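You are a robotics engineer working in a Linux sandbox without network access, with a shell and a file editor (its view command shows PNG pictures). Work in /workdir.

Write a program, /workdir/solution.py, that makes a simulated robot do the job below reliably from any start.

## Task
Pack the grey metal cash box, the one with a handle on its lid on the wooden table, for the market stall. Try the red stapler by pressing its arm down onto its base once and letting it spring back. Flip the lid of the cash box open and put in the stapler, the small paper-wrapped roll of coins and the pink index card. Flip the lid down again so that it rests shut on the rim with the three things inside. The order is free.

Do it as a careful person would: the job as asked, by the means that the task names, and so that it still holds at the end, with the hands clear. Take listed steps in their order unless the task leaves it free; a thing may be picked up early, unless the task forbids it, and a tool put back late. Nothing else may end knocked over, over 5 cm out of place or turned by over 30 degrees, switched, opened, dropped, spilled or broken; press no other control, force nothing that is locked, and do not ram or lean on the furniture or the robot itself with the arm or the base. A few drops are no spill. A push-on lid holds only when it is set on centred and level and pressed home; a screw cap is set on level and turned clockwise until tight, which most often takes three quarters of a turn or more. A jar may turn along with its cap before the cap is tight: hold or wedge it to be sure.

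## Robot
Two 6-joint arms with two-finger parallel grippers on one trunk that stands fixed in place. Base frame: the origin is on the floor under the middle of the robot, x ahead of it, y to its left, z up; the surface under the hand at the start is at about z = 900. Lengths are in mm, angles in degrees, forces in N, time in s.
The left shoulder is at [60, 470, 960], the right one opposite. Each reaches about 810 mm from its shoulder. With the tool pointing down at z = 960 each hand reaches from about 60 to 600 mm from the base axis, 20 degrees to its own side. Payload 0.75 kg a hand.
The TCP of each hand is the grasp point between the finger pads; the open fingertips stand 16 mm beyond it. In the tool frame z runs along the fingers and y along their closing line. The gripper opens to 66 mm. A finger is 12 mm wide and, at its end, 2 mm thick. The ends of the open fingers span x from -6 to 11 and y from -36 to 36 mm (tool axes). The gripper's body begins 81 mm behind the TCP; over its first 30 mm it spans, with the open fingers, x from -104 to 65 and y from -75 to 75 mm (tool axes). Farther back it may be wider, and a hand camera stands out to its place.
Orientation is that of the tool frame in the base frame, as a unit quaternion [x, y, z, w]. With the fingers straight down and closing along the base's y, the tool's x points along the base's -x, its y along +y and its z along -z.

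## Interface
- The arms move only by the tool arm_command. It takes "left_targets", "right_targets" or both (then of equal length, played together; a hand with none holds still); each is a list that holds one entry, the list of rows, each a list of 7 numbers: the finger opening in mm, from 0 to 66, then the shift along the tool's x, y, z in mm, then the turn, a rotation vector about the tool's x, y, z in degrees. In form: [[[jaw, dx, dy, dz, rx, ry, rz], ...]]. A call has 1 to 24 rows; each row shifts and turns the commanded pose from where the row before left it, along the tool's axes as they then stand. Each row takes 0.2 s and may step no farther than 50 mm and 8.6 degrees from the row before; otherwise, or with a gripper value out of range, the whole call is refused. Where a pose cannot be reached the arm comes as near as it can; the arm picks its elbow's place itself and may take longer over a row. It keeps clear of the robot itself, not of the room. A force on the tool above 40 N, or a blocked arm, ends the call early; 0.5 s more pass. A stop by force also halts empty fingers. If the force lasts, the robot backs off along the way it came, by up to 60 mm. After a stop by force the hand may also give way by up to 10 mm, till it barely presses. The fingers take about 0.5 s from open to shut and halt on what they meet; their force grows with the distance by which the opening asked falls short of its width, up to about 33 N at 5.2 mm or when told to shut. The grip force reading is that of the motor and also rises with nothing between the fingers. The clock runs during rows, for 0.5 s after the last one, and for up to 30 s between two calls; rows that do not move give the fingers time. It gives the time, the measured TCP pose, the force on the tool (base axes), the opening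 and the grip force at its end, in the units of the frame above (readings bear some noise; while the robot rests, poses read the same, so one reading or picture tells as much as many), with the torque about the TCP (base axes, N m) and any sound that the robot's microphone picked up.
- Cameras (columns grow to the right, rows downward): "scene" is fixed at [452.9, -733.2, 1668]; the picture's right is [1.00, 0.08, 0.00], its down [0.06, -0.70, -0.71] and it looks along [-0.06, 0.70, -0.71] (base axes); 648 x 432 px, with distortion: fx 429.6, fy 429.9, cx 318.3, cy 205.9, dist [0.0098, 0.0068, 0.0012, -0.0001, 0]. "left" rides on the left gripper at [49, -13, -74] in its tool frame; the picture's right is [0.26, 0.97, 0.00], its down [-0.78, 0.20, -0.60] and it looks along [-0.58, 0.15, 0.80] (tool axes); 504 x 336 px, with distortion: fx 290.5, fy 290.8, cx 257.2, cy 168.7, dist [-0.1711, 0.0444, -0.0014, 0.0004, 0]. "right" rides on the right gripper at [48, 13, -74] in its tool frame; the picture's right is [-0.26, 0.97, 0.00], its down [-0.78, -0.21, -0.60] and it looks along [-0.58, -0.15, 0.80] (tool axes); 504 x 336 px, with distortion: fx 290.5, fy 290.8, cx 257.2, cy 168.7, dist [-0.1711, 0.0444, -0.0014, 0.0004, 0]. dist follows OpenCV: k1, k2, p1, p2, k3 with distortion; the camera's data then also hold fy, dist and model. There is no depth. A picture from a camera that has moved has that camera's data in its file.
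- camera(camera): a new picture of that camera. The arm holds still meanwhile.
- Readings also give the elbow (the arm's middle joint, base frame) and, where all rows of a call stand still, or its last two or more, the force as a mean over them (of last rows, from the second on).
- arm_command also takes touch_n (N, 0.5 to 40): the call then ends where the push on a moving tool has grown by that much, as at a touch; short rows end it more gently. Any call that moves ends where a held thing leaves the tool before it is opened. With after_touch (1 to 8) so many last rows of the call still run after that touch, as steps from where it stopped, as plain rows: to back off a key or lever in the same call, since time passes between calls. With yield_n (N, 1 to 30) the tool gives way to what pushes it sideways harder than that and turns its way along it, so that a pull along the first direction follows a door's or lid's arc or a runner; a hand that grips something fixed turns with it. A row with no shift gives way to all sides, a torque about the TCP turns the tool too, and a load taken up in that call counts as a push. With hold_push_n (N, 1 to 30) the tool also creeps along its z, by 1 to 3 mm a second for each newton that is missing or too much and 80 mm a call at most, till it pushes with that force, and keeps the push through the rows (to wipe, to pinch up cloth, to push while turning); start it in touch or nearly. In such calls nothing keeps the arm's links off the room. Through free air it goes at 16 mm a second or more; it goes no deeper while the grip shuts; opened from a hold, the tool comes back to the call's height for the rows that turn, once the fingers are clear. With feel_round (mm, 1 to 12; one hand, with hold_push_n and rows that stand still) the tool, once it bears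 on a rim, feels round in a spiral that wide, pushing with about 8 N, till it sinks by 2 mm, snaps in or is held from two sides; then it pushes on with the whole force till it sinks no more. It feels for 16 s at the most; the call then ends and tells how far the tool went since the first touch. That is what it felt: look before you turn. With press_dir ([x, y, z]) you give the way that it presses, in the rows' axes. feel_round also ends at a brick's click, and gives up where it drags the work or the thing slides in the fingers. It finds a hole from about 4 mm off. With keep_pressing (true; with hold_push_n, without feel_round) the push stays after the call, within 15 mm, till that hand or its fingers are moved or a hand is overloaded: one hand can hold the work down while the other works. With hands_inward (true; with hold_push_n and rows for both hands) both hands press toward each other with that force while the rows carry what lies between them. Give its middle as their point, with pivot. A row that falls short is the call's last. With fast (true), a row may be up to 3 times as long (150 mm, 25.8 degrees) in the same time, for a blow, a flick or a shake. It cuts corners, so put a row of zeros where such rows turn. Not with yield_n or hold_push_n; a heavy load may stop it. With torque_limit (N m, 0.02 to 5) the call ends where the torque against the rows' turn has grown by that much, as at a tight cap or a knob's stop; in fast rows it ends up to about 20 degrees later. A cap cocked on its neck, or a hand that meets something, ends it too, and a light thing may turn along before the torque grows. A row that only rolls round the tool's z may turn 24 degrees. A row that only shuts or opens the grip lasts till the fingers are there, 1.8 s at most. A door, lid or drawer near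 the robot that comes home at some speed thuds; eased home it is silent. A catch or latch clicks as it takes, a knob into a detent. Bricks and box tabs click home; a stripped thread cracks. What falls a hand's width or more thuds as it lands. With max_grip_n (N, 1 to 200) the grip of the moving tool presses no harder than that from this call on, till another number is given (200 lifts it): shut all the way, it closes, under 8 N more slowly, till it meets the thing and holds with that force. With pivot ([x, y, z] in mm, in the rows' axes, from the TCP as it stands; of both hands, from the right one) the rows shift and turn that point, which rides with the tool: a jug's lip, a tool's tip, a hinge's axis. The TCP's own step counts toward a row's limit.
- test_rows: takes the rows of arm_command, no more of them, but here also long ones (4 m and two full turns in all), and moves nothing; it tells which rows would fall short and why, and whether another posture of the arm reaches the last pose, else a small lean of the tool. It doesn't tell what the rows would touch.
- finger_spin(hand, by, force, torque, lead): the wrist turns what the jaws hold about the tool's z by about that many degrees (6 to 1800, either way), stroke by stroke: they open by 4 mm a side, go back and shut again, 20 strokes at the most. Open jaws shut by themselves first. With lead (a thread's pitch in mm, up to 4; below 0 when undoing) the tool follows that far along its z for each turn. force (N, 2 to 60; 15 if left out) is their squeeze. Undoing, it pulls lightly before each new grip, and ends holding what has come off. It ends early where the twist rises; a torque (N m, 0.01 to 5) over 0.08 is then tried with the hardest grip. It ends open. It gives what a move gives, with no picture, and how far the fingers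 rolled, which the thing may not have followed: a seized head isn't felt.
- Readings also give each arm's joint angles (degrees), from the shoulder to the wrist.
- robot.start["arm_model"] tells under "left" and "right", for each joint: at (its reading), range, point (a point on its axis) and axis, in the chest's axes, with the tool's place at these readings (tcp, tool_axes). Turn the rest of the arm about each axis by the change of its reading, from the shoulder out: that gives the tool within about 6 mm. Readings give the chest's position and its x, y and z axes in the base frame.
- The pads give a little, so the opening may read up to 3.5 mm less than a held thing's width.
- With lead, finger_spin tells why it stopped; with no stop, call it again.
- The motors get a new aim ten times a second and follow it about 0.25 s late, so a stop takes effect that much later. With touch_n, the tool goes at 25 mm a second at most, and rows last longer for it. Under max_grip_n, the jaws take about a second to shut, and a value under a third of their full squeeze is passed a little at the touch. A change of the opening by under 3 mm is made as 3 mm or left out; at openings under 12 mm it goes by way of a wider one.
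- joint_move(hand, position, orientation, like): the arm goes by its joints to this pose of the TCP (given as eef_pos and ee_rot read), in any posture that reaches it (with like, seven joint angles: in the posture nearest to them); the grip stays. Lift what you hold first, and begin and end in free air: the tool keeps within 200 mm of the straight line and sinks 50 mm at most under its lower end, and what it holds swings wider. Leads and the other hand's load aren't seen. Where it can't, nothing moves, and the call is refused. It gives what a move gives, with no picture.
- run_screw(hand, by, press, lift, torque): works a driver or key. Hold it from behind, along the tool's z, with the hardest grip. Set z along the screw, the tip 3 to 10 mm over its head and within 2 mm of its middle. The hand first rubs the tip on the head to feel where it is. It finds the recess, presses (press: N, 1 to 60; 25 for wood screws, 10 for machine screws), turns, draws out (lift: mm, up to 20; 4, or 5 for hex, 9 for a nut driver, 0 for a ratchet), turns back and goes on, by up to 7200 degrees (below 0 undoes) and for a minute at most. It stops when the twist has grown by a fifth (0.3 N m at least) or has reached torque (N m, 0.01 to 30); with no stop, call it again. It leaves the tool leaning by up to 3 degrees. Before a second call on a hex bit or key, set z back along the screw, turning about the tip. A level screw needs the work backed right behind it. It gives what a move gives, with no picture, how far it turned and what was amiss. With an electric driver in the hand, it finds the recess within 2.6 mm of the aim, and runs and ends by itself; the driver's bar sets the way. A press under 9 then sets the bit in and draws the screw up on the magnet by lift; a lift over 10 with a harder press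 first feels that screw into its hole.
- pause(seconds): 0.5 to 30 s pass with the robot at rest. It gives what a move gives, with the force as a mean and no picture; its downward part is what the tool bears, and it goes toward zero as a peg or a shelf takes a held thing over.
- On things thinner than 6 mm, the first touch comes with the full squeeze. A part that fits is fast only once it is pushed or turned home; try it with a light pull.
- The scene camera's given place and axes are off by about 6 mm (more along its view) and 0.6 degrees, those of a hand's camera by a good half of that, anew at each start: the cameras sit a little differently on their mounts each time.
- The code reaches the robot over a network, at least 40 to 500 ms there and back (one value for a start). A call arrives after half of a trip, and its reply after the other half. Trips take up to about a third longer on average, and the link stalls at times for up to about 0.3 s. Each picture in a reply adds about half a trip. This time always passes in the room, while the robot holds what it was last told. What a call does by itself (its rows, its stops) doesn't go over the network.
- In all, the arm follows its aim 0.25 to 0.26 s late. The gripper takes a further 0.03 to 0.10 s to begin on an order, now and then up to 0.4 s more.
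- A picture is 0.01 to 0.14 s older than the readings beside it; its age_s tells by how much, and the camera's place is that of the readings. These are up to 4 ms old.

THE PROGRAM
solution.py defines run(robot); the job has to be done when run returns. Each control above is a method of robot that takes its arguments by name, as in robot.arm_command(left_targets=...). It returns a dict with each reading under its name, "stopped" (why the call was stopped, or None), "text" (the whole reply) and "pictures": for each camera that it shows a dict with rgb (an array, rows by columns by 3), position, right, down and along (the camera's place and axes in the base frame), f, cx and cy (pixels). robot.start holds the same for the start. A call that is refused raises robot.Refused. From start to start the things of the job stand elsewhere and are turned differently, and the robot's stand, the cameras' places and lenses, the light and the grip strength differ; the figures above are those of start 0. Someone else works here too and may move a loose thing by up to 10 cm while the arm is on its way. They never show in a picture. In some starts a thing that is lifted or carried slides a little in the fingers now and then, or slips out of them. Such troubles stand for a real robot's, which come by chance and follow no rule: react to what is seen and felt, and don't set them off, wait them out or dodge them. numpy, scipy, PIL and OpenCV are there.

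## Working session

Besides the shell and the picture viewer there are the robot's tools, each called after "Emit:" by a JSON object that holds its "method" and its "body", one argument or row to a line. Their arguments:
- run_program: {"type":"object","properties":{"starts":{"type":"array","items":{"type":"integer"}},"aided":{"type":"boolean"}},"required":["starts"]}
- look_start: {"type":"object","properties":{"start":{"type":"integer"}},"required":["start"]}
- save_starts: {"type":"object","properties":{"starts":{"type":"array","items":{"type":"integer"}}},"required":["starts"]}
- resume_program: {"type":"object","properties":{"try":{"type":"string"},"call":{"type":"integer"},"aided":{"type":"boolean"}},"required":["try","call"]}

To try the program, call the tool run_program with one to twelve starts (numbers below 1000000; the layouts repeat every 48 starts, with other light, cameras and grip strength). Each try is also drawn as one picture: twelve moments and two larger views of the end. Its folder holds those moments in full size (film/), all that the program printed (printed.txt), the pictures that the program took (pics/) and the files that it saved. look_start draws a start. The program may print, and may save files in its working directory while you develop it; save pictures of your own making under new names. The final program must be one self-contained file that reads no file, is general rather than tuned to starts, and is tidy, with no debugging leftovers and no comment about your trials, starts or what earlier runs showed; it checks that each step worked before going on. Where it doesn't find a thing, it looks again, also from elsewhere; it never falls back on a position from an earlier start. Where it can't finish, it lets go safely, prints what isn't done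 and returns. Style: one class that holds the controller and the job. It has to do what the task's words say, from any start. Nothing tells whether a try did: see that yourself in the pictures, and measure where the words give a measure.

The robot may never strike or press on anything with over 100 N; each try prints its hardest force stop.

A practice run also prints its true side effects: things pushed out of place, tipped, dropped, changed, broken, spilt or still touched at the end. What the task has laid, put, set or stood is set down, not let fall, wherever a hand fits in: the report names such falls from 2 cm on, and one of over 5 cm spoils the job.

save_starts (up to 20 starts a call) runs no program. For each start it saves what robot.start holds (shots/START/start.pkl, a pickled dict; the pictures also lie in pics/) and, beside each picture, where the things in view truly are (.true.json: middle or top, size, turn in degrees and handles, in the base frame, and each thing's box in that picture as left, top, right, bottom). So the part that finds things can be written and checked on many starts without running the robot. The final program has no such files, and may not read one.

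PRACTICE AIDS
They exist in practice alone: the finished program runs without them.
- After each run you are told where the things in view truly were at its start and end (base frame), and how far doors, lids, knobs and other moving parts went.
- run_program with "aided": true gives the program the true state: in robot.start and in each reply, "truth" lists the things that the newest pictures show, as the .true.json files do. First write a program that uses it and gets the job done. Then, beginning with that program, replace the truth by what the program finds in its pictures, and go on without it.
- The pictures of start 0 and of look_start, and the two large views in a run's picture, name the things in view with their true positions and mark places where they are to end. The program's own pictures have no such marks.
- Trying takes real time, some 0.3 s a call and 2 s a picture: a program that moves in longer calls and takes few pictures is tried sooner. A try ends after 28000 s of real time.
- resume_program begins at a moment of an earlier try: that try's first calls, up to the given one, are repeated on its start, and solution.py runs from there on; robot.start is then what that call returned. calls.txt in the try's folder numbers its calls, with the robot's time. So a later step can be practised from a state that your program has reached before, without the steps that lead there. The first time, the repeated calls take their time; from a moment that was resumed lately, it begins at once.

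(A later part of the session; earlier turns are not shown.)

```bash
cd /workdir; cat parts/e_vision.py
```

```text
    # ---------------------------------------------------------------- seeing
    # One Gaussian estimate holds the places of the things together with the errors of the
    # joints and of the cameras' mounts. Every picture refines it by the things' outlines.

    def start_estimate(self):
        spreads = {("scene", "mount"): [5, 5, 10, 0.6, 0.6, 0.6]}
        for hand in ("left", "right"):
            spreads[hand, "offset"] = [0.8, 1, 0.8, 2.5, 1.3, 2.5]
            spreads[hand, "sag"] = [1e-3, 0.04, 0.15, 0.4, 0.4, 1e-3]
            spreads[hand, "mount"] = [2.3, 2.3, 5, 0.35, 0.35, 0.35]
        spreads.update({name: [1, 1, 1] for name in self.things})
        ends = np.cumsum([len(spread) for spread in spreads.values()])
        self.slots = {key: np.arange(end - len(spread), end) for (key, spread), end in zip(spreads.items(), ends)}
        self.state = np.zeros(ends[-1])
        self.covariance = np.diag(np.concatenate(list(spreads.values())) ** 2.0)

    def place_of(self, name):
        return self.state[self.slots[name]].copy()

    def pose_of(self, name, state=None):
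        return lying(*np.moveaxis((self.state if state is None else state)[..., self.slots[name]], -1, 0))

    def forget(self, key, values, spread):
        """Start a part of the estimate afresh."""
        slots = self.slots[key]
        self.state[slots] = values
        self.covariance[slots, :] = self.covariance[:, slots] = 0
        self.covariance[slots, slots] = np.square(spread)

    def believe(self, name, place, spread=8.0):
        self.forget(name, place, [spread, spread, spread / 2])
        self.things[name].found = True

    def camera_pose(self, view, state=None):
        state = self.state if state is None else state
        pose = view.mount @ motion(state[..., self.slots[view.name, "mount"]])
        return self.carrier_pose(view, state) @ pose

    def carrier_pose(self, view, state):
        if view.name == "scene":
            return np.eye(4)
        arm = self.arms[view.name]
        return self.tool_at(arm, view.joints + self.joint_errors(arm, view.torques, state))

    @staticmethod
    def pixels(view, points):
        """Where points, given in the camera's frame, show in the picture."""
        depth = np.maximum(points[..., Z], 1)
        x, y = points[..., X] / depth, points[..., Y] / depth
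        k1, k2, p1, p2, _ = view.distortion
        square = np.minimum(x * x + y * y, 2.5)
        gain = 1 + square * (k1 + square * k2)
        bent = np.stack([x * gain + 2 * p1 * x * y + p2 * (square + 2 * x * x),
                         y * gain + 2 * p2 * x * y + p1 * (square + 2 * y * y)], -1)
        return np.clip(bent * view.focal + view.centre, -3000, 3000)

    @staticmethod
    def sample(image, pixels, outside=0.0):
        pixels = pixels.astype(np.float32)
        return cv2.remap(image, pixels[..., 0], pixels[..., 1], cv2.INTER_LINEAR, borderValue=outside)

    def level_pixels(self, view, xs, ys, z):
        """Pixels of a level grid, rows along x and columns along y."""
        grid = np.stack(np.broadcast_arrays(xs[:, None], ys[None, :], z), -1)
        return self.pixels(view, apply(inverse(self.camera_pose(view)), grid))

    def make_view(self, name, picture):
        """A picture with its camera's model, the parts hidden by the arms, and its colour maps."""
        pose = shift(*picture["position"])
        axes = np.column_stack([picture["right"], picture["down"], picture["along"]])
        pose[:3, :3] = Rotation.from_matrix(axes).as_matrix()
        view = SimpleNamespace(name=name, mount=pose, distortion=np.array(picture["dist"], float),
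                               focal=np.array([picture["f"], picture["fy"]]),
                               centre=np.array([picture["cx"], picture["cy"]]),
                               rgb=np.asarray(picture["rgb"], np.float32))
        if name != "scene":
            arm = self.arms[name]
            view.joints, view.jaw = arm.read, arm.width
            view.torques = self.weight_torques(arm, arm.read)
            view.mount = inverse(self.tool_at(arm, arm.read)) @ pose
        view.arms = [(arm, self.true_joints(arm), arm.width, self.load_balls(arm)) for arm in self.arms.values()]
        view.hidden = self.hidden_by_arms(view)
        view.maps = self.colour_maps(view)
        return view

    def hidden_by_arms(self, view):
        height, width = view.rgb.shape[:2]
        grid = np.stack(np.meshgrid(np.arange(1.5, width, 4), np.arange(1.5, height, 4)), -1)
        rays = cv2.undistortPoints(((grid - view.centre) / view.focal).reshape(-1, 1, 2), np.eye(3), view.distortion)
        rays = np.c_[rays[:, 0], np.ones(len(rays))]
        rays /= np.linalg.norm(rays, axis=1, keepdims=True)
        hidden = np.zeros(len(rays), bool)
        for arm, joints, jaw, load in view.arms:
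            if arm.name == view.name:
                joints = view.joints + self.joint_errors(arm, view.torques, self.state)
            balls = np.vstack([self.hand_balls(jaw), np.maximum(load, [-np.inf] * 3 + [24])])
            centres, radii = self.arm_balls(arm, joints, balls)
            centres = apply(inverse(self.camera_pose(view)), centres)
            distances = np.linalg.norm(centres, axis=1)
            radii = radii + (2 if arm.name == view.name else 10)
            apart = distances > radii + 12
            hidden |= (rays @ centres[apart].T > np.sqrt(distances[apart] ** 2 - radii[apart] ** 2)).any(1)
        return cv2.resize(hidden.reshape(grid.shape[:2]).astype(np.float32), (width, height))

    def colour_maps(self, view):
        """How much each pixel is of each colour, from 0 to 1, judged against the table's wood."""
        logs = np.log(cv2.GaussianBlur(view.rgb, (0, 0), 0.7) + 6)
        features = np.dstack([logs[..., 0] - logs[..., 1], logs[..., 1] - logs[..., 2], logs[..., 1]])
        pixels = self.level_pixels(view, np.arange(300, 620, 8.0), np.arange(-450, 400, 8.0), TABLE)
        red, yellow, light = self.sample(features, pixels)[self.sample(view.hidden, pixels, 1) < 0.1].T
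        wood = (red + yellow > 0.18) & (red + yellow < 0.65) & (abs(red - yellow) < 0.18) & (light > 3.9)
        if wood.sum() > 40:
            self.wood[view.name] = np.median([red[wood], yellow[wood], light[wood]], axis=1)
        table = self.wood.get(view.name, np.array([0.16, 0.2, 5.0]))
        red, yellow, light = np.moveaxis(features - table.astype(np.float32), -1, 0)
        warmth = red + yellow

        def above(values, level, softness):
            return np.clip(0.5 + (values - np.float32(level)) / softness, 0, 1)

        lit = above(light, -1.5, 0.4)
        return {
            "light": light,
            "shades": np.dstack([light, 1.5 * warmth]),
            "line": cv2.morphologyEx(light, cv2.MORPH_BLACKHAT, np.ones((7, 7), np.uint8)) * 3,
            "cool": above(-warmth, 0.12, 0.16),
            "dark": above(-light, 0.85, 0.4),
            "grey": above(-warmth, 0.12, 0.16) * above(warmth, -0.385, 0.07) * above(yellow - red, -0.25, 0.1) * lit,
            "pink": above(red - yellow, 0.2, 0.16) * above(-yellow, 0.07, 0.08) * above(-red, -0.5, 0.15) * lit,
            "red": above(red, 0.3, 0.25) * above(red - yellow, 0.33, 0.2) * above(yellow, -0.27, 0.1),
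            "orange": above(warmth, 0.25, 0.3) * above(yellow, 0.03, 0.1) * above(light, -0.9, 0.3),
            "brown": above(warmth, 0.17, 0.2) * above(yellow, 0.02, 0.1) * above(-light, 0.05, 0.3) * lit,
        }

    def probe_scores(self, view, xs, ys, yaws, probes, layer):
        """Weighted sums of probes at each place of a grid. layer turns level pixels into values for each yaw."""
        probes, cell = np.array(probes, float), xs[1] - xs[0]
        pad = int(np.hypot(probes[:, X], probes[:, Y]).max() / cell) + 2
        wide_x, wide_y = (axis[0] + cell * np.arange(-pad, len(axis) + pad) for axis in (xs, ys))
        layers = {z: layer(self.level_pixels(view, wide_x, wide_y, TABLE + z)) for z in set(probes[:, Z])}
        scores = np.zeros((len(yaws), len(xs), len(ys)), np.float32)
        for number, yaw in enumerate(yaws):
            cells = np.round(apply(turn(Z, yaw), probes[:, :3]) / cell).astype(int) + pad
            for (i, j, _), (z, weight) in zip(cells, probes[:, 2:]):
                scores[number] += np.float32(weight) * layers[z][number][i:i + len(xs), j:j + len(ys)]
        return scores / np.maximum(probes[:, 3], 0).sum()

    def match_scores(self, name, view, xs, ys, yaws):
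        """How well a thing fits a picture at each place of a grid, by its colour. The box's lines count as well."""
        thing, scores = self.things[name], partial(self.probe_scores, view, xs, ys, yaws)

        def colour(pixels):
            return [self.sample((view.maps[thing.colour] - 0.5) * (1 - view.hidden), pixels)] * len(yaws)

        def lines(pixels):
            cell = xs[1] - xs[0]
            image = cv2.GaussianBlur(self.sample(view.maps["shades"], pixels), (0, 0), 1.5 / cell)
            along_x, along_y = np.gradient(image, cell, axis=(0, 1))
            squares = (along_y - 1j * along_x) ** 2
            clear = cv2.erode(1 - self.sample(view.hidden, pixels, 1), np.ones((3, 3), np.uint8))
            directions = clear * squares.sum(-1) / (abs(squares).sum(-1) + 0.015 ** 2)
            return [(directions * np.exp(-2j * np.radians(yaw))).real for yaw in yaws]

        if name != BOX:
            return scores(thing.probes, colour)
        return 0.4 * scores(thing.probes[self.lid], colour) + 0.5 * scores(thing.lines[self.lid], lines)

    def match_grid(self, name, view, place, leeway, cell, yaws):
        """Places around a given one, and their scores."""
        xs, ys = (middle + np.arange(-half, half + cell / 2, cell) for middle, half in zip(place, leeway))
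        yaws = place[2] + yaws
        places = np.stack(np.meshgrid(yaws, xs, ys, indexing="ij"), -1)[..., [1, 2, 0]]
        on_table = xs[:, None] > (self.edge or 0) + 25 * (name == STAMP)
        return places, self.match_scores(name, view, xs, ys, yaws) * on_table

    def discover(self, name, views):
        """Search the table for a thing, in pictures that may be some cm out of line."""
        thing, total = self.things[name], 0
        middle, leeway = thing.zone
        for view in views:
            places, scores = self.match_grid(name, view, (*middle, 0), leeway, 3.5, np.arange(0, thing.period, 4 if name == BOX else 9))
            for other in self.things:
                if other != name and self.things[other].found:
                    offsets = apply(inverse(self.pose_of(other)), np.dstack([places[0, ..., :2], 0 * scores[0]]))
                    half = abs(self.things[other].parts[0]).max(0) + 8 if other != BOX or not self.lid else [0, 0]
                    scores[:, (abs(offsets[..., X]) < half[X]) & (abs(offsets[..., Y]) < half[Y])] = 0
            scores = np.clip(scores - thing.sure / 2, 0, None)
            total = total + maximum_filter(scores, (3, 9, 9), mode="wrap") + 0.2 * scores
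        thing.found = False
        if total.max() > thing.sure * 0.7:
            self.believe(name, places[np.unravel_index(total.argmax(), total.shape)], 15)

    def varied_states(self):
        return self.state + 1e-3 * np.vstack([np.zeros(len(self.state)), np.eye(len(self.state))])

    def track(self, name, view, aimed_at=False):
        """Match a known thing in a picture, also if it has been moved. Tells whether it shows."""
        thing, states = self.things[name], self.varied_states()
        to_camera = inverse(self.camera_pose(view, states))
        pixels = self.pixels(view, apply(to_camera @ self.pose_of(name, states), np.vstack(thing.parts)))
        slopes = (pixels[1:] - pixels[0]).reshape(len(self.state), -1).T
        slopes = np.linalg.pinv(slopes[:, self.slots[name]]) @ slopes
        doubt = slopes @ self.covariance @ slopes.T + np.diag([3.0, 3.0, 4.0]) ** 2
        reach = {CARD: 90, COINS: 90, PRESS: 0}.get(name, 48)
        places, scores = self.match_grid(name, view, self.place_of(name), (129, 129), 3, np.linspace(-reach, reach, 31))
        offsets = places - self.place_of(name)
        surprise = ((offsets @ np.linalg.inv(doubt)) * offsets).sum(-1)
        best = np.unravel_index((scores * (1 - 0.006 * np.minimum(surprise, 16))).argmax(), scores.shape)
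        if scores[best] < thing.sure:
            return False
        if surprise[best] > 16:
            if not aimed_at and scores[best] < 1.5 * thing.sure:
                return False
            self.believe(name, places[best], 20)
            return self.track(name, view)
        places, scores = self.match_grid(name, view, places[best], (20, 20), 1, np.arange(-16, 17, 2))
        places, weights = places.reshape(-1, 3), np.exp((scores.ravel() - scores.max()) / 0.02)
        noise = np.cov(places.T, aweights=weights, bias=True) + np.eye(3) * thing.blur ** 2
        gain = self.covariance @ slopes.T @ np.linalg.inv(slopes @ self.covariance @ slopes.T + noise)
        self.state = self.state + gain @ (np.average(places, 0, weights) - self.place_of(name))
        self.covariance = self.covariance - gain @ slopes @ self.covariance
        return True

    def spots(self, name):
        """Some points that a look at the thing should take in."""
        thing = self.things[name]
        points = np.vstack([thing.parts[0], apply(hinged(self.lid), thing.parts[1])] if name == BOX else thing.parts)
        return apply(self.pose_of(name), points[::len(points) // 12 | 1] * [1.1, 1.1, 1])

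    def outline_of(self, view, pose, shape, least_spacing):
        """Points along a convex part's outline, their pixels and their outward normals."""
        x, y, z = apply(pose, shape).mean(0)
        facing = apply(turn(X, bearing(y, np.hypot(x, z))) @ turn(Y, -bearing(x, z)) @ pose, shape)
        if facing[:, Z].min() < 10 or z < 0:
            return None
        hull = cv2.convexHull((1000 * facing[:, :2] / facing[:, 2:]).astype(np.float32), returnPoints=False)
        hull = shape[np.r_[hull[:, 0], hull[0]]]
        lengths = np.r_[0, np.cumsum(np.linalg.norm(np.diff(hull, axis=0), axis=1))]
        spacing = max(np.linalg.norm([x, y, z]) * 5 / view.focal[0], least_spacing)
        marks = np.arange(0, lengths[-1] - 0.3, spacing)[:, None] + [0, 0.3]
        points = np.stack([np.interp(marks, lengths, column) for column in hull.T], -1)
        return self.with_normals(view, pose, points[:, 0], points[:, 1])

    def with_normals(self, view, pose, points, neighbours):
        pixels = self.pixels(view, apply(pose, points))
        tangents = self.pixels(view, apply(pose, neighbours)) - pixels
        return points, pixels, tangents[:, ::-1] * [1, -1] / (np.linalg.norm(tangents, axis=1, keepdims=True) + 1e-9)

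    def finger_samples(self, view):
        """Outlines of the fingertips: per part its owner (none), colour, points, pixels and normals."""
        pose = inverse(self.camera_pose(view)) @ self.carrier_pose(view, self.state)
        outlines = [self.outline_of(view, pose, (FINGER + [0, view.jaw / 2, 0]) * [1, side, 1], 1.5) for side in (1, -1)]
        return [(None, "dark", *(part[outline[0][:, Z] > -4] for part in outline)) for outline in outlines]

    def thing_samples(self, view):
        """The same for the things, as far as nothing else stands before or behind their outlines."""
        to_camera = inverse(self.camera_pose(view))
        cover, outlines = view.hidden.copy(), []
        for name, thing in self.things.items():
            shapes = [thing.parts[0], apply(hinged(self.lid), thing.parts[1])] if name == BOX else thing.parts
            for shape in shapes if thing.found else []:
                outline = self.outline_of(view, to_camera @ self.pose_of(name), shape, 4)
                if outline is not None:
                    cv2.fillPoly(cover, [np.round(outline[1]).astype(np.int32)], 1.0)
                    if name in (BOX, STAPLER, CARD):
                        outlines.append((name, outline))
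        samples = []
        for name, (points, pixels, normals) in outlines:
            clear = self.sample(cover, (pixels + 3 * normals)[None], 1)[0] < 0.1
            clear &= (points[:, Z] > 30) | (name != BOX)
            samples.append((name, self.things[name].colour, points[clear], pixels[clear], normals[clear]))
        if self.things[BOX].found and not self.lid:
            samples.append(self.seam_samples(view, to_camera @ self.pose_of(BOX)))
        return [sample for sample in samples if len(sample[2])]

    def seam_samples(self, view, pose):
        """The same for the dark line between the box and its shut lid, on the walls that face the camera."""
        along = np.arange(-108, 109, 8.0)
        points = np.array([(x, y, 53) for x in along[abs(along) > 40] for y in (-84, 84)]
                          + [(x, y, 53) for y in along[abs(along) < 70] for x in (-125, 125)])
        outward = np.where(abs(points) == [125, 84, 0], np.sign(points), 0)
        to_eye = inverse(pose)[:3, 3] - points
        facing = (to_eye * outward).sum(1) > 0.3 * np.linalg.norm(to_eye, axis=1)
        points, pixels, normals = self.with_normals(view, pose, points, points + np.cross(outward, [0, 0, 0.3]))
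        clear = facing & (self.sample(view.hidden, pixels[None], 1)[0] < 0.1)
        return BOX, "line", points[clear], pixels[clear], normals[clear]

    def find_edges(self, view, owner, colour, pixels, normals, reach):
        """How far along each normal the part's colour ends, and whether it plainly does so."""
        offsets = np.arange(-int(reach.max()) - 4, int(reach.max()) + 5)
        lines = pixels[:, None] + normals[:, None] * offsets[:, None]
        share = self.sample(view.maps[colour], lines)
        blocked = self.sample(view.hidden if owner else np.zeros_like(view.hidden), lines, 1) > 0.1
        windows = np.lib.stride_tricks.sliding_window_view
        kernel = [0, 0, 0, 1, 1.6, 1, 0, 0, 0] if colour == "line" else [1, 1, 1, 0.6, 0, -0.6, -1, -1, -1]
        drop = windows(share, 9, axis=1) @ np.array(kernel) / 3.6
        drop[windows(blocked, 9, axis=1).any(-1) | (abs(offsets[4:-4]) > reach[:, None])] = 0
        rows = np.arange(len(pixels))
        best = (drop * (1 - 0.3 * (offsets[4:-4] / reach[:, None]) ** 2)).argmax(1)
        if colour == "line":
            near = share[rows[:, None], best[:, None] + np.arange(2, 7)] ** 2 + 1e-6
            return offsets[4:-4][best] + near @ np.arange(-2, 3) / near.sum(1), drop[rows, best] > 0.2
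        colours = self.sample(view.rgb, lines)[rows[:, None], best[:, None] + np.arange(1, 8)]
        colours = colours - 0.8 * colours.mean(-1, keepdims=True)
        contrast = colours[:, 0] - colours[:, -1]
        inside = np.einsum("ijk,ik->ij", colours - colours[:, -1:], contrast)
        inside = np.clip(inside / (np.square(contrast).sum(1, keepdims=True) + 1e-6), 0, 1)
        return offsets[4:-4][best] + inside.sum(1) - 3.5, drop[rows, best] > 0.4

    def refine(self, views, samples_of):
        """Fit the estimate to the outlines in pictures."""
        prior, stiffness = self.state.copy(), np.linalg.inv(self.covariance)
        for shrink in (1, 0.7, 0.45, 0.3, 0.15, 0, 0):
            states, found = self.varied_states(), []
            for view in views:
                to_camera = inverse(self.camera_pose(view, states))
                for owner, colour, points, pixels, normals in samples_of(view):
                    pose = self.pose_of(owner, states) if owner else self.carrier_pose(view, states)
                    seen = apply(to_camera @ pose, points)
                    slopes = ((self.pixels(view, seen[1:]) - pixels) * normals).sum(-1).T / 1e-3
                    spread = np.sqrt(((slopes @ self.covariance) * slopes).sum(1))
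                    reach = np.clip(shrink * np.minimum(3 * spread, 40), 3, 5 if colour == "line" else None)
                    miss, plain = self.find_edges(view, owner, colour, pixels, normals, reach)
                    noise = np.hypot(1.2, view.focal[0] / seen[0, :, Z]) * (1.5 if colour == "cool" else 1)
                    found.append(np.c_[miss, reach, noise, slopes][plain])
            if sum(map(len, found)) < 12:
                self.state = prior
                return
            found = np.vstack(found)
            (misses, reaches, noises), slopes, change = found[:, :3].T, found[:, 3:], np.zeros(len(prior))
            for scale in (1, 0.5, 0.3, 0.2, 0.2):
                left = misses - slopes @ change
                weights = 1 / (noises ** 2 + (reaches / 4) ** 2) / (1 + (left / (scale * reaches + 0.3)) ** 2)
                information = stiffness + slopes.T @ (slopes * weights[:, None])
                pull = slopes.T @ (weights * misses) + stiffness @ (prior - self.state)
                change = np.linalg.solve(information, pull)
            self.state = self.state + change
        self.covariance = np.linalg.inv(information)

    def fit_fingers(self, arm, views):
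        """Find how a hand's camera truly sits, from the fingertips: they are dark in every picture."""
        own = [view for view in views if view.name == arm.name] + [arm.sight]
        arm.sight.maps["dark"] = np.min([view.maps["dark"] for view in own], 0)
        self.refine([arm.sight], self.finger_samples)
        for view in own:
            view.hidden = self.hidden_by_arms(view)
```

```bash
cd /workdir; cat parts/h_look.py parts/i_things.py
```

```text
    # --------------------------------------------------------------- looking

    def picture(self, name):
        return self.make_view(name, self.robot.camera(camera=name)["pictures"][name])

    def in_sight(self, view, cameras, points):
        """Which points a camera would show, neither behind an arm nor behind the things."""
        seen = apply(inverse(cameras), points)
        pixels = self.pixels(view, seen).reshape(-1, len(points), 2)
        shown = (self.sample(view.hidden, pixels, 1) < 0.1).reshape(seen.shape[:-1])
        for name, pose, half in self.blocks(self.lid):
            outside = self.distances(points, pose, half) > 10
            if name == BOX or name == "lid" or name in self.things and outside.all():
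                eyes = apply(inverse(pose), cameras[..., None, :3, 3])
                rays = apply(inverse(pose), points) - eyes + 1e-6
                hits = np.stack([(-np.array(half) - eyes) / rays, (half - eyes) / rays])
                enter, leave = hits.min(0).max(-1), hits.max(0).min(-1)
                shown &= (enter > leave) | (enter > 0.97) | (leave < 0)
        return shown

    def plan_look(self, arm, points, distance, near=None, azimuths=(-180, 180), tilts=(0, 45)):
        """Joints for a picture of points, from about a distance and if possible close to given joints."""
        near = self.true_joints(arm) if near is None else near
        middle, blocks = points.mean(0), self.blocks(self.lid)
        mount = arm.sight.mount @ motion(self.state[self.slots[arm.name, "mount"]])

        def cameras(azimuth, tilt, roll, away, nod):
            return shift(*middle) @ aimed(azimuth, tilt, roll) @ shift(z=-away) @ turn(X, nod)

        def recipe(*values):
            tools = cameras(*values) @ inverse(mount)
            missed = 1 - self.in_sight(arm.sight, cameras(*values), points).mean(-1)
            detour = np.square((self.joints_for(arm, tools) - near) / [40, 40, 40, 70, 70, 120]).sum(-1)
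            return (self.slacks(arm, tools[:, None], OPEN, blocks),
                    8 * missed + 0.3 * detour + 3 * np.log(values[3] / distance) ** 2)

        bounds = [azimuths, tilts, (-270, 270), (0.7 * distance, 2.2 * distance), (-22, 8)]
        plan = self.optimise(recipe, bounds, 300)
        plan.arm, plan.joints = arm, self.joints_for(arm, cameras(*plan.values) @ inverse(mount))
        return plan

    def look(self, *plans):
        """Carry out the best of some planned looks."""
        plan = self.best(plans, "there is no place to look from")
        self.take_turn(plan.arm)
        self.set_jaw(plan.arm, OPEN)
        self.travel(plan.arm, plan.joints)
        return self.picture(plan.arm.name)

    def observe(self, view, wanted=None):
        """Bring the estimate up to date with a picture. Tells whether the wanted thing shows in it."""
        for key, slots in self.slots.items():
            drift = 1.0 if key in self.things else 0.04 if key[1] == "offset" else 0
            self.covariance[slots, slots] += (3 * drift if key == wanted else drift) ** 2
        names = [name for name, thing in self.things.items() if thing.found and name != wanted]
        box = self.place_of(BOX)
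        shown = wanted is not None and self.track(wanted, view, True)
        for name in names:
            if name in (BOX, *PACKED) and self.in_sight(view, self.camera_pose(view), self.spots(name)).mean() > 0.3:
                self.track(name, view)
        self.refine([view], self.thing_samples)
        self.follow_box(box)
        return shown

    def follow_box(self, expected):
        """Where someone else has moved the box, that is its place from then on."""
        jump = self.place_of(BOX) - expected
        if np.hypot(*jump[:2]) > 28:
            self.box_home = self.box_home + jump

    def values_at(self, view, points, colour):
        """A colour map's values at rows of points, masked where they are hidden."""
        pixels = self.pixels(view, apply(inverse(self.camera_pose(view)), points))
        return np.ma.array(self.sample(view.maps[colour], pixels), mask=self.sample(view.hidden, pixels, 1) > 0.1)

    def lid_shows_shut(self, view):
        """A shut lid is plain grey, and its handle is the one line on it."""
        xs, ys = np.arange(-104.0, 105, 2), np.arange(-68.0, 69)
        points = apply(self.pose_of(BOX), np.stack(np.broadcast_arrays(xs, ys[:, None], LID_TOP + 3.5), -1))
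        light = self.values_at(view, points, "light")
        lines = abs(light[6:-6] - (light[:-12] + light[12:]) / 2)
        handle, rest = lines[abs(ys[6:-6]) < 11][:, abs(xs) < 38].max(0), lines[:, abs(xs) > 60].max(0)
        if min(handle.count(), rest.count()) < 8:
            raise Setback("the top of the cash box is hidden")
        return np.ma.median(handle) > 1.5 * np.ma.median(rest) and self.values_at(view, points, "cool").mean() > 0.92

    def inspect(self, arm=None):
        """Look at the box from above, and see whether its lid is open. Gives the picture."""
        inside = [(x, y, z) for x in np.linspace(-100, 100, 7) for y, z in ((-50, 25), (0, 25), (50, 25), (0, 85))]
        points = np.vstack([apply(self.pose_of(BOX), np.array(inside)), self.spots(BOX)])
        lid, self.lid = self.lid, LID_OPEN
        try:
            view = self.look(*(self.plan_look(each, points, 340, tilts=(0, 30))
                               for each in ([arm] if arm else self.arms.values())))
        finally:
            self.lid = lid
        if not self.observe(view, BOX):
            view = self.find(self.arms[view.name], BOX)
        self.lid = 0.0 if self.lid_shows_shut(view) else LID_OPEN
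        return view

    def find(self, arm, name, near=None):
        """Have a close look at a thing, and search for it if it is gone. Gives the picture."""
        if self.things[name].found:
            for distance in (340, 420) if name == BOX else (190, 330):
                view = self.look(self.plan_look(arm, self.spots(name), distance, near))
                if self.observe(view, name):
                    return view
        self.rediscover(name)
        raise Setback(f"the {name} was not where it had been")

    def check_unmoved(self, name, planned):
        if abs(self.place_of(name) - planned).max() > 15:
            raise Setback(f"the {name} has been moved")

    def approach(self, arm, name, poses):
        """Go to the first of the poses that a function gives, and see from there that the thing is still in place."""
        planned = self.place_of(name)
        self.take_turn(arm)
        self.travel(arm, self.joints_for(arm, poses()[0]))
        self.settle(arm)
        view = self.picture(arm.name)
        shown = self.observe(view, None if name == BOX else name)
        self.check_unmoved(name, planned)
        if not shown and name != BOX:
            probes = np.array(self.things[name].probes)
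            points = apply(self.pose_of(name), probes[None, probes[:, 3] > 0, :3])
            colour = self.values_at(view, points, self.things[name].colour)
            if colour.count() > 2 and colour.mean() < 0.3:
                raise Setback(f"the {name} does not show where it was")
        return poses()

    def prepare(self, arm, name, poses):
        """Look at a thing and approach it. Gives the poses for where it is seen to be."""
        planned = self.place_of(name)
        self.find(arm, name, self.joints_for(arm, poses()[0]))
        self.check_unmoved(name, planned)
        return self.approach(arm, name, poses)

    def scan(self):
        """Pictures of the whole front of the table, from somewhat different places each time."""
        for hand, middles in (("left", (310, 90)), ("right", (-420, -230, -40))):
            for middle in middles:
                points = np.array([(x, middle + y, TABLE + 20) for x in np.linspace(290, 690 - abs(middle) / 3, 6)
                                   for y in np.linspace(-170, 170, 6)])
                yield self.look(self.plan_look(self.arms[hand], points + self.random.normal(0, 10, 3), 380, tilts=(0, 35)))

    def locate(self, name, views):
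        self.discover(name, views)
        for view in views if self.things[name].found else []:
            self.track(name, view)

    def rediscover(self, name):
        self.things[name].found = False
        views, expected = [], self.place_of(name)
        for view in self.scan():
            self.observe(view)
            views.append(view)
        self.locate(name, views + [self.picture("scene")])
        if not self.things[name].found:
            raise Setback(f"the {name} is nowhere to be seen")
        if name == BOX:
            self.find_front(views)
            self.follow_box(expected)

    def edge_rises(self, view, xs, ys):
        """How plainly the table's wood begins at each x. From in front, the board's lower edge is what shows."""
        eye = self.camera_pose(view)[:3, 3]
        xs = np.arange(xs[0] - 3, xs[-1] + 20.5)
        pixels = self.level_pixels(view, xs - BOARD * np.maximum(xs - eye[X], 0) / (eye[Z] - TABLE + BOARD), ys, TABLE)
        light, clear = self.sample(view.maps["light"], pixels), self.sample(view.hidden, pixels, 1) < 0.1
        colour = np.max([self.sample(view.maps[name], pixels) for name in ("pink", "red", "orange", "grey")], 0)
        wood = clear & (light > -0.3) & (light < 0.6) & (colour < 0.4)
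        usable = [clear[i] & wood[i + 6:i + 24].all(0) for i in range(len(xs) - 23)]
        return np.array([max(np.percentile((light[i + 6] - light[i])[columns], 40), 0) if columns.sum() > 12 else 0
                         for i, columns in enumerate(usable)])

    def measure_edge(self, views, xs, ys):
        """Find the table's front edge within a range, where the pictures agree on it."""
        rises = sum(np.tanh(self.edge_rises(view, xs, ys)) for view in views)
        peak = np.convolve(rises, np.ones(7), "same").argmax()
        if rises[peak] < 0.1:
            raise Setback("the table's edge does not show")
        self.edge = np.average(xs, weights=rises ** 2 * (abs(xs - xs[peak]) < 7))

    def measure_tray(self, views):
        """Find how far to the left of the box the bare table goes, up to the next machine's tray."""
        nearest = apply(self.pose_of(BOX), self.things[BOX].parts[0])[:, Y].max() + 25
        xs, ys = self.edge + np.arange(215.0, 330, 5), nearest + np.arange(0.0, 120, 2)
        bare = np.zeros(len(ys), bool)
        for view in views:
            pixels = self.level_pixels(view, xs, ys, TABLE)
            bare |= (self.sample(np.maximum(view.maps["cool"], view.hidden), pixels, 1) < 0.3).mean(0) > 0.7
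        self.tray_side = ys[bare].max(initial=nearest)

    def lock_contrast(self, view):
        """The long side of the box that faces a camera (+1 or -1), and how its middle stands out, if it shows."""
        box, camera = self.pose_of(BOX), self.camera_pose(view)
        eye = (inverse(box) @ camera)[:3, 3]
        side = np.sign(eye[Y])
        points = apply(box, np.array([(middle + x, side * 84, 28 + z) for middle in (-26, 0, 26)
                                      for x in (-6, -3, 3, 6) for z in (-4, 0, 4)]))
        sharpness = view.focal[0] * (abs(eye[Y]) - 84) / np.square(eye - [0, side * 84, 28]).sum()
        if sharpness < 0.25 or not self.in_sight(view, camera, points).all():
            return side, None
        colours = np.log(self.sample(view.rgb, self.pixels(view, apply(inverse(camera), points))[None])[0] + 6)
        left, middle, right = np.median(colours.reshape(3, -1, 3), axis=1)
        return side, min(np.linalg.norm(middle - left), np.linalg.norm(middle - right))

    def find_front(self, views):
        """Turn the box's frame so that its y points to the side with the lock."""
        for _ in range(4):
            votes = [side * np.clip(contrast / 0.14 - 1, -1, 1)
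                     for side, contrast in map(self.lock_contrast, views) if contrast is not None]
            if abs(sum(votes)) > 0.55:
                self.state[self.slots[BOX][2]] += 180 * (sum(votes) < 0)
                return
            yaw = self.place_of(BOX)[2]
            wall = np.array([(x, 86, z) for x in (-60, -30, 0, 30, 60) for z in (20, 50)])
            views = views + [self.look(*(
                self.plan_look(arm, apply(self.pose_of(BOX), wall * [1, side, 1]), 280, None,
                               (yaw - 90 * side - 35, yaw - 90 * side + 35), (35, 65))
                for arm in self.arms.values() for side in (1, -1)))]
            self.observe(views[-1], BOX)
        raise Setback("the front of the cash box cannot be told from its back")

    def survey(self):
        """Find the things and the table's edge, and the errors of the arms and cameras along with them."""
        views = [self.picture("scene"), *self.scan()]
        for arm in self.arms.values():
            self.fit_fingers(arm, views)
        for name in (CARD, STAPLER, COINS, BOX):
            self.locate(name, views)
        self.refine(views, self.thing_samples)
        if self.things[CARD].found:
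            self.left_end = self.place_of(CARD)[Y] + 70
        self.measure_edge(views, np.arange(230.0, 450), np.arange(-450, self.left_end - 20, 4.0))
        self.locate(STAMP, views)
        self.locate(PRESS, views)
        if self.things[STAMP].found:
            self.right_end = min(self.place_of(STAMP)[Y] - 105, -440)
        if not self.things[BOX].found:
            raise Setback("the cash box is nowhere to be seen")
        self.measure_tray(views)
        self.find_front(views)
        self.box_home = self.place_of(BOX)

    # ------------------------------------------------------ stapler and coins

    def press_poses(self, *leaning):
        """Tool poses well over the stapler's nose, just over it, and with its arm down."""
        return self.pose_of(STAPLER) @ shift([52, 52, 54], 0, [90, 62, 38]) @ downward(*columns(*leaning)) @ tips()

    def plan_press(self):
        blocks = self.blocks(self.lid, [STAPLER])

        def recipe(arm, pitch, roll, flip):
            slacks = self.slacks(arm, self.press_poses(pitch, roll, flip), 14, blocks)
            return slacks, (pitch / 30) ** 2 + (roll / 25) ** 2

        return self.plans(recipe, [(-28, 28), (-24, 24), (0, 1)])

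    def try_stapler(self):
        """Press the stapler's arm down step by step, till it is low and goes no further, and let it spring back."""
        if not self.things[STAPLER].found:
            self.rediscover(STAPLER)
        plans = self.plan_press()
        if not plans:
            self.set_aside(STAPLER)
        plan = self.best(plans or self.plan_press(), "the stapler cannot be pressed")
        arm = plan.arm
        over, on, down = self.prepare(arm, STAPLER, partial(self.press_poses, *plan.values))
        self.set_jaw(arm, 14)
        self.glide(arm, on, 10)
        self.settle(arm)
        left, self.heard = np.inf, ""
        for depth in (8, 16, 22, 28, 34, 40, 46, 52, 58, 64):
            stopped = self.attempt(partial(self.glide, arm, shift(z=-depth) @ on, free=False))
            left, before = min(left, (self.tool(arm) - down)[Z, 3]), left
            if stopped or left < -8 or left < 6 and before - left < 0.8:
                break
        self.pressed = -8 < left < 6 or "thud" in self.heard
        self.glide(arm, over, 10, False)
        if not self.pressed:
            raise Setback("the stapler's arm did not go down onto its base")

    @staticmethod
    def grasp(name, along, pitch, roll, flip):
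        """The tool's pose in the frame of the stapler or the coin roll."""
        height, depth = (43, 21) if name == STAPLER else (12.5, 8 - abs(roll) / 6)
        return shift(along, 0, height) @ downward(pitch, roll, flip) @ tips(-depth)

    @staticmethod
    def awkwardness(along, pitch, roll, _):
        return (along / 20) ** 2 + (pitch / 55) ** 2 + (roll / 35) ** 2

    def handling_slacks(self, arm, name, pose, grasp, blocks, taking):
        """Slacks of taking a thing up from a pose, or of setting it down there."""
        tool = pose @ grasp
        poses = stacked(shift(z=LIFT) @ tool, shift(z=LIFT / 2) @ tool, tool, tool @ shift(z=-25),
                        tool @ shift(z=-BACK_OFF))
        jaw = GRIPS[name].taking if taking else GRIPS[name].leaving
        slacks = self.slacks(arm, poses, jaw, blocks, touch=dict.fromkeys(("table", "floor", CARD), 22))
        return slacks if taking else slacks + [self.thing_slack(name, stacked(pose, shift(z=LIFT) @ pose), blocks)]

    def in_box(self, x, y, yaw):
        return self.pose_of(BOX) @ shift(x, y, BOX_FLOOR) @ turn(Z, yaw)

    def plan_packing(self, name, take=True, reserved=()):
        """Plans to take the stapler or the coin roll and to put it into the open box, if possible off some balls."""
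        blocks = self.blocks(LID_OPEN, [name])

        def recipe(arm, x, y, yaw, *values):
            spot, grasp = self.in_box(x, y, yaw), self.grasp(name, *values)
            slacks = self.handling_slacks(arm, name, spot, grasp, blocks, False)
            if take:
                slacks += self.handling_slacks(arm, name, self.pose_of(name), grasp, blocks, True)
            return slacks, self.awkwardness(*values) + np.maximum(8 - self.room_among(name, spot, reserved), 0) / 6

        return self.plans(recipe, [(-95, 95), (-55, 55), (-200, 200)] + GRIPS[name].bounds)

    def room_among(self, name, pose, balls):
        """The least room between a thing at a pose and some balls."""
        middle, half = self.things[name].blocks[0]
        balls = np.vstack([np.zeros((0, 4)), *balls])
        balls = balls[balls[:, Z] - balls[:, 3] < TABLE + 2 * half[Z] + AMPLE]
        room = self.distances(apply(inverse(pose), balls[:, :3]), shift(*middle), half) - balls[:, 3]
        return room.min(-1, initial=2 * AMPLE)

    def plan_staging(self, name, next_arm, next_bounds, next_blocks, avoid):
        """Plans to set a thing down elsewhere: clear of some balls, and where a given arm can take it later."""
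        blocks, balls = self.blocks(self.lid, [name]), self.things[name].balls

        def recipe(arm, x, y, yaw, *values):
            spot, grasp = lying(x, y, yaw), self.grasp(name, *values[:4])
            next_grasp = turn(Z, 180 * np.round(values[4])) @ self.grasp(name, *values[5:])
            slacks = self.handling_slacks(arm, name, self.pose_of(name), grasp, blocks, True)
            slacks += self.handling_slacks(arm, name, spot, grasp, blocks, False)
            slacks += self.handling_slacks(next_arm, name, spot, next_grasp, next_blocks, True)
            centres = apply(spot, balls[:, :3])
            rooms = [centres[..., X] - self.edge + 5, self.left_end - 30 - centres[..., Y],
                     self.distances(centres, self.pose_of(BOX), (125, 84, 80))]
            slacks += [(room - balls[:, 3]).min(-1) / AMPLE for room in rooms]
            if self.things[CARD].found:
                room = self.distances(centres, self.pose_of(CARD), (63.5, 38, 60)) - balls[:, 3]
                slacks.append(np.maximum(room.min(-1) / AMPLE, 0))
            return slacks + [self.room_among(name, spot, avoid) / AMPLE - 0.3], self.awkwardness(*values[:4])

        spots = [(self.edge + 25, self.edge + 300), (self.right_end, self.left_end), (-200, 200)]
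        return self.plans(recipe, spots + GRIPS[name].bounds + [(0, 1)] + next_bounds)

    def take(self, arm, name, poses):
        """Take a thing up. A function gives the tool's poses: before it, close to it, at it and lifted."""
        _, close, there, lifted = self.prepare(arm, name, poses)
        self.set_jaw(arm, GRIPS[name].taking)
        self.glide(arm, close)
        self.settle(arm)
        self.glide(arm, there, 8)
        self.grip(arm, name, GRIPS[name].widths)
        arm.load, arm.taken, self.things[name].found = name, there, False
        self.glide(arm, lifted, 12)
        if not self.holds(arm):
            raise Setback(f"the {name} has slipped from the fingers")

    def holds(self, arm):
        return arm.width >= GRIPS[arm.load].widths[0]

    def put(self, arm, tool):
        """Carry the load to a pose of the tool, lower it till it rests and let go."""
        box = self.place_of(BOX)
        self.travel(arm, self.joints_for(arm, shift(z=LIFT) @ tool))
        self.observe(self.picture(arm.name))
        self.check_unmoved(BOX, box)
        self.glide(arm, shift(z=15) @ tool, 12)
        self.settle(arm)
        self.sink(arm, 36)
        if (self.tool(arm) - tool)[Z, 3] > 12:
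            raise Setback(f"the {arm.load} has met something on its way down")
        self.let_go(arm)
        self.glide(arm, self.tool(arm) @ shift(z=-BACK_OFF), 12, False)

    def let_go(self, arm):
        name, arm.load = arm.load, None
        self.believe(name, place_in(self.tool(arm) @ arm.grip), 12)
        self.set_jaw(arm, GRIPS[name].leaving)

    def move_thing(self, name, plan, spot):
        """Carry out a plan for the stapler or the coin roll. A function gives the pose for its first values."""
        arm, grasp = plan.arm, self.grasp(name, *plan.values[3:7])

        def poses():
            tool = self.pose_of(name) @ grasp
            return tool @ shift(z=-BACK_OFF), tool @ shift(z=-25), tool, shift(z=LIFT) @ tool

        arm.grip = inverse(grasp)
        self.take(arm, name, poses)
        self.put(arm, spot(*plan.values[:3]) @ grasp)

    def set_aside(self, name, avoid=(), stand=None):
        """Move a thing out of some balls' way, to where it can be packed from; if need be, by way of both arms."""
        with self.supposing(self.place_of(BOX) if stand is None else stand):
            packings, later = self.plan_packing(name, take=False), self.blocks(LID_OPEN, [name])
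        packer = self.best(packings, f"the {name} cannot be put into the box").arm

        def direct():
            for packing in packings:
                bounds = [(value, value) for value in packing.values[3:]]
                for plan in self.plan_staging(name, packing.arm, bounds, later, avoid):
                    plan.cost += packing.cost
                    yield plan

        plans = list(direct())
        if self.least_cost(plans) > 5:
            relay = self.plan_staging(name, packer, GRIPS[name].bounds, self.blocks(self.lid, [name]), ())
            if self.least_cost(relay) < self.least_cost(plans) - 4:
                self.restage(name, relay)
                plans = list(direct())
        self.restage(name, plans)

    def restage(self, name, plans):
        plan = self.best(plans, f"there is no other place for the {name}")
        self.move_thing(name, plan, lying)
        self.find(plan.arm, name)

    def loose(self):
        """The things that still lie on the table and may be set aside."""
        return [name for name in (STAPLER, COINS) if self.things[name].found]

    def easiest(self, planner, complaint):
        """A planner's best plan; where the loose things make that much harder, the best one without them."""
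        plans = planner(())
        if self.least_cost(plans) > 2.5 and self.loose():
            free = planner(self.loose())
            plans = free if self.least_cost(free) < self.least_cost(plans) - 1.5 else plans
        return self.best(plans, complaint)

    def in_the_way(self, swept):
        return [name for name in self.loose() if self.room_among(name, self.pose_of(name), swept) < 0]

    def clear_way(self, planner, complaint):
        """A planner's easiest plan, with the things set aside that are in its way."""
        plan = self.easiest(planner, complaint)
        for name in self.in_the_way(plan.swept):
            self.set_aside(name, plan.swept)
        return plan

    def pack_thing(self, name):
        last = self.plan_packing(STAPLER) if name == COINS and STAPLER in self.loose() else []
        reserved = self.best(last).swept if last else ()
        plans = self.plan_packing(name, reserved=reserved)
        if not plans:
            self.set_aside(name)
            plans = self.plan_packing(name, reserved=reserved)
        self.move_thing(name, self.best(plans, f"the {name} cannot be brought into the box"), self.in_box)
```

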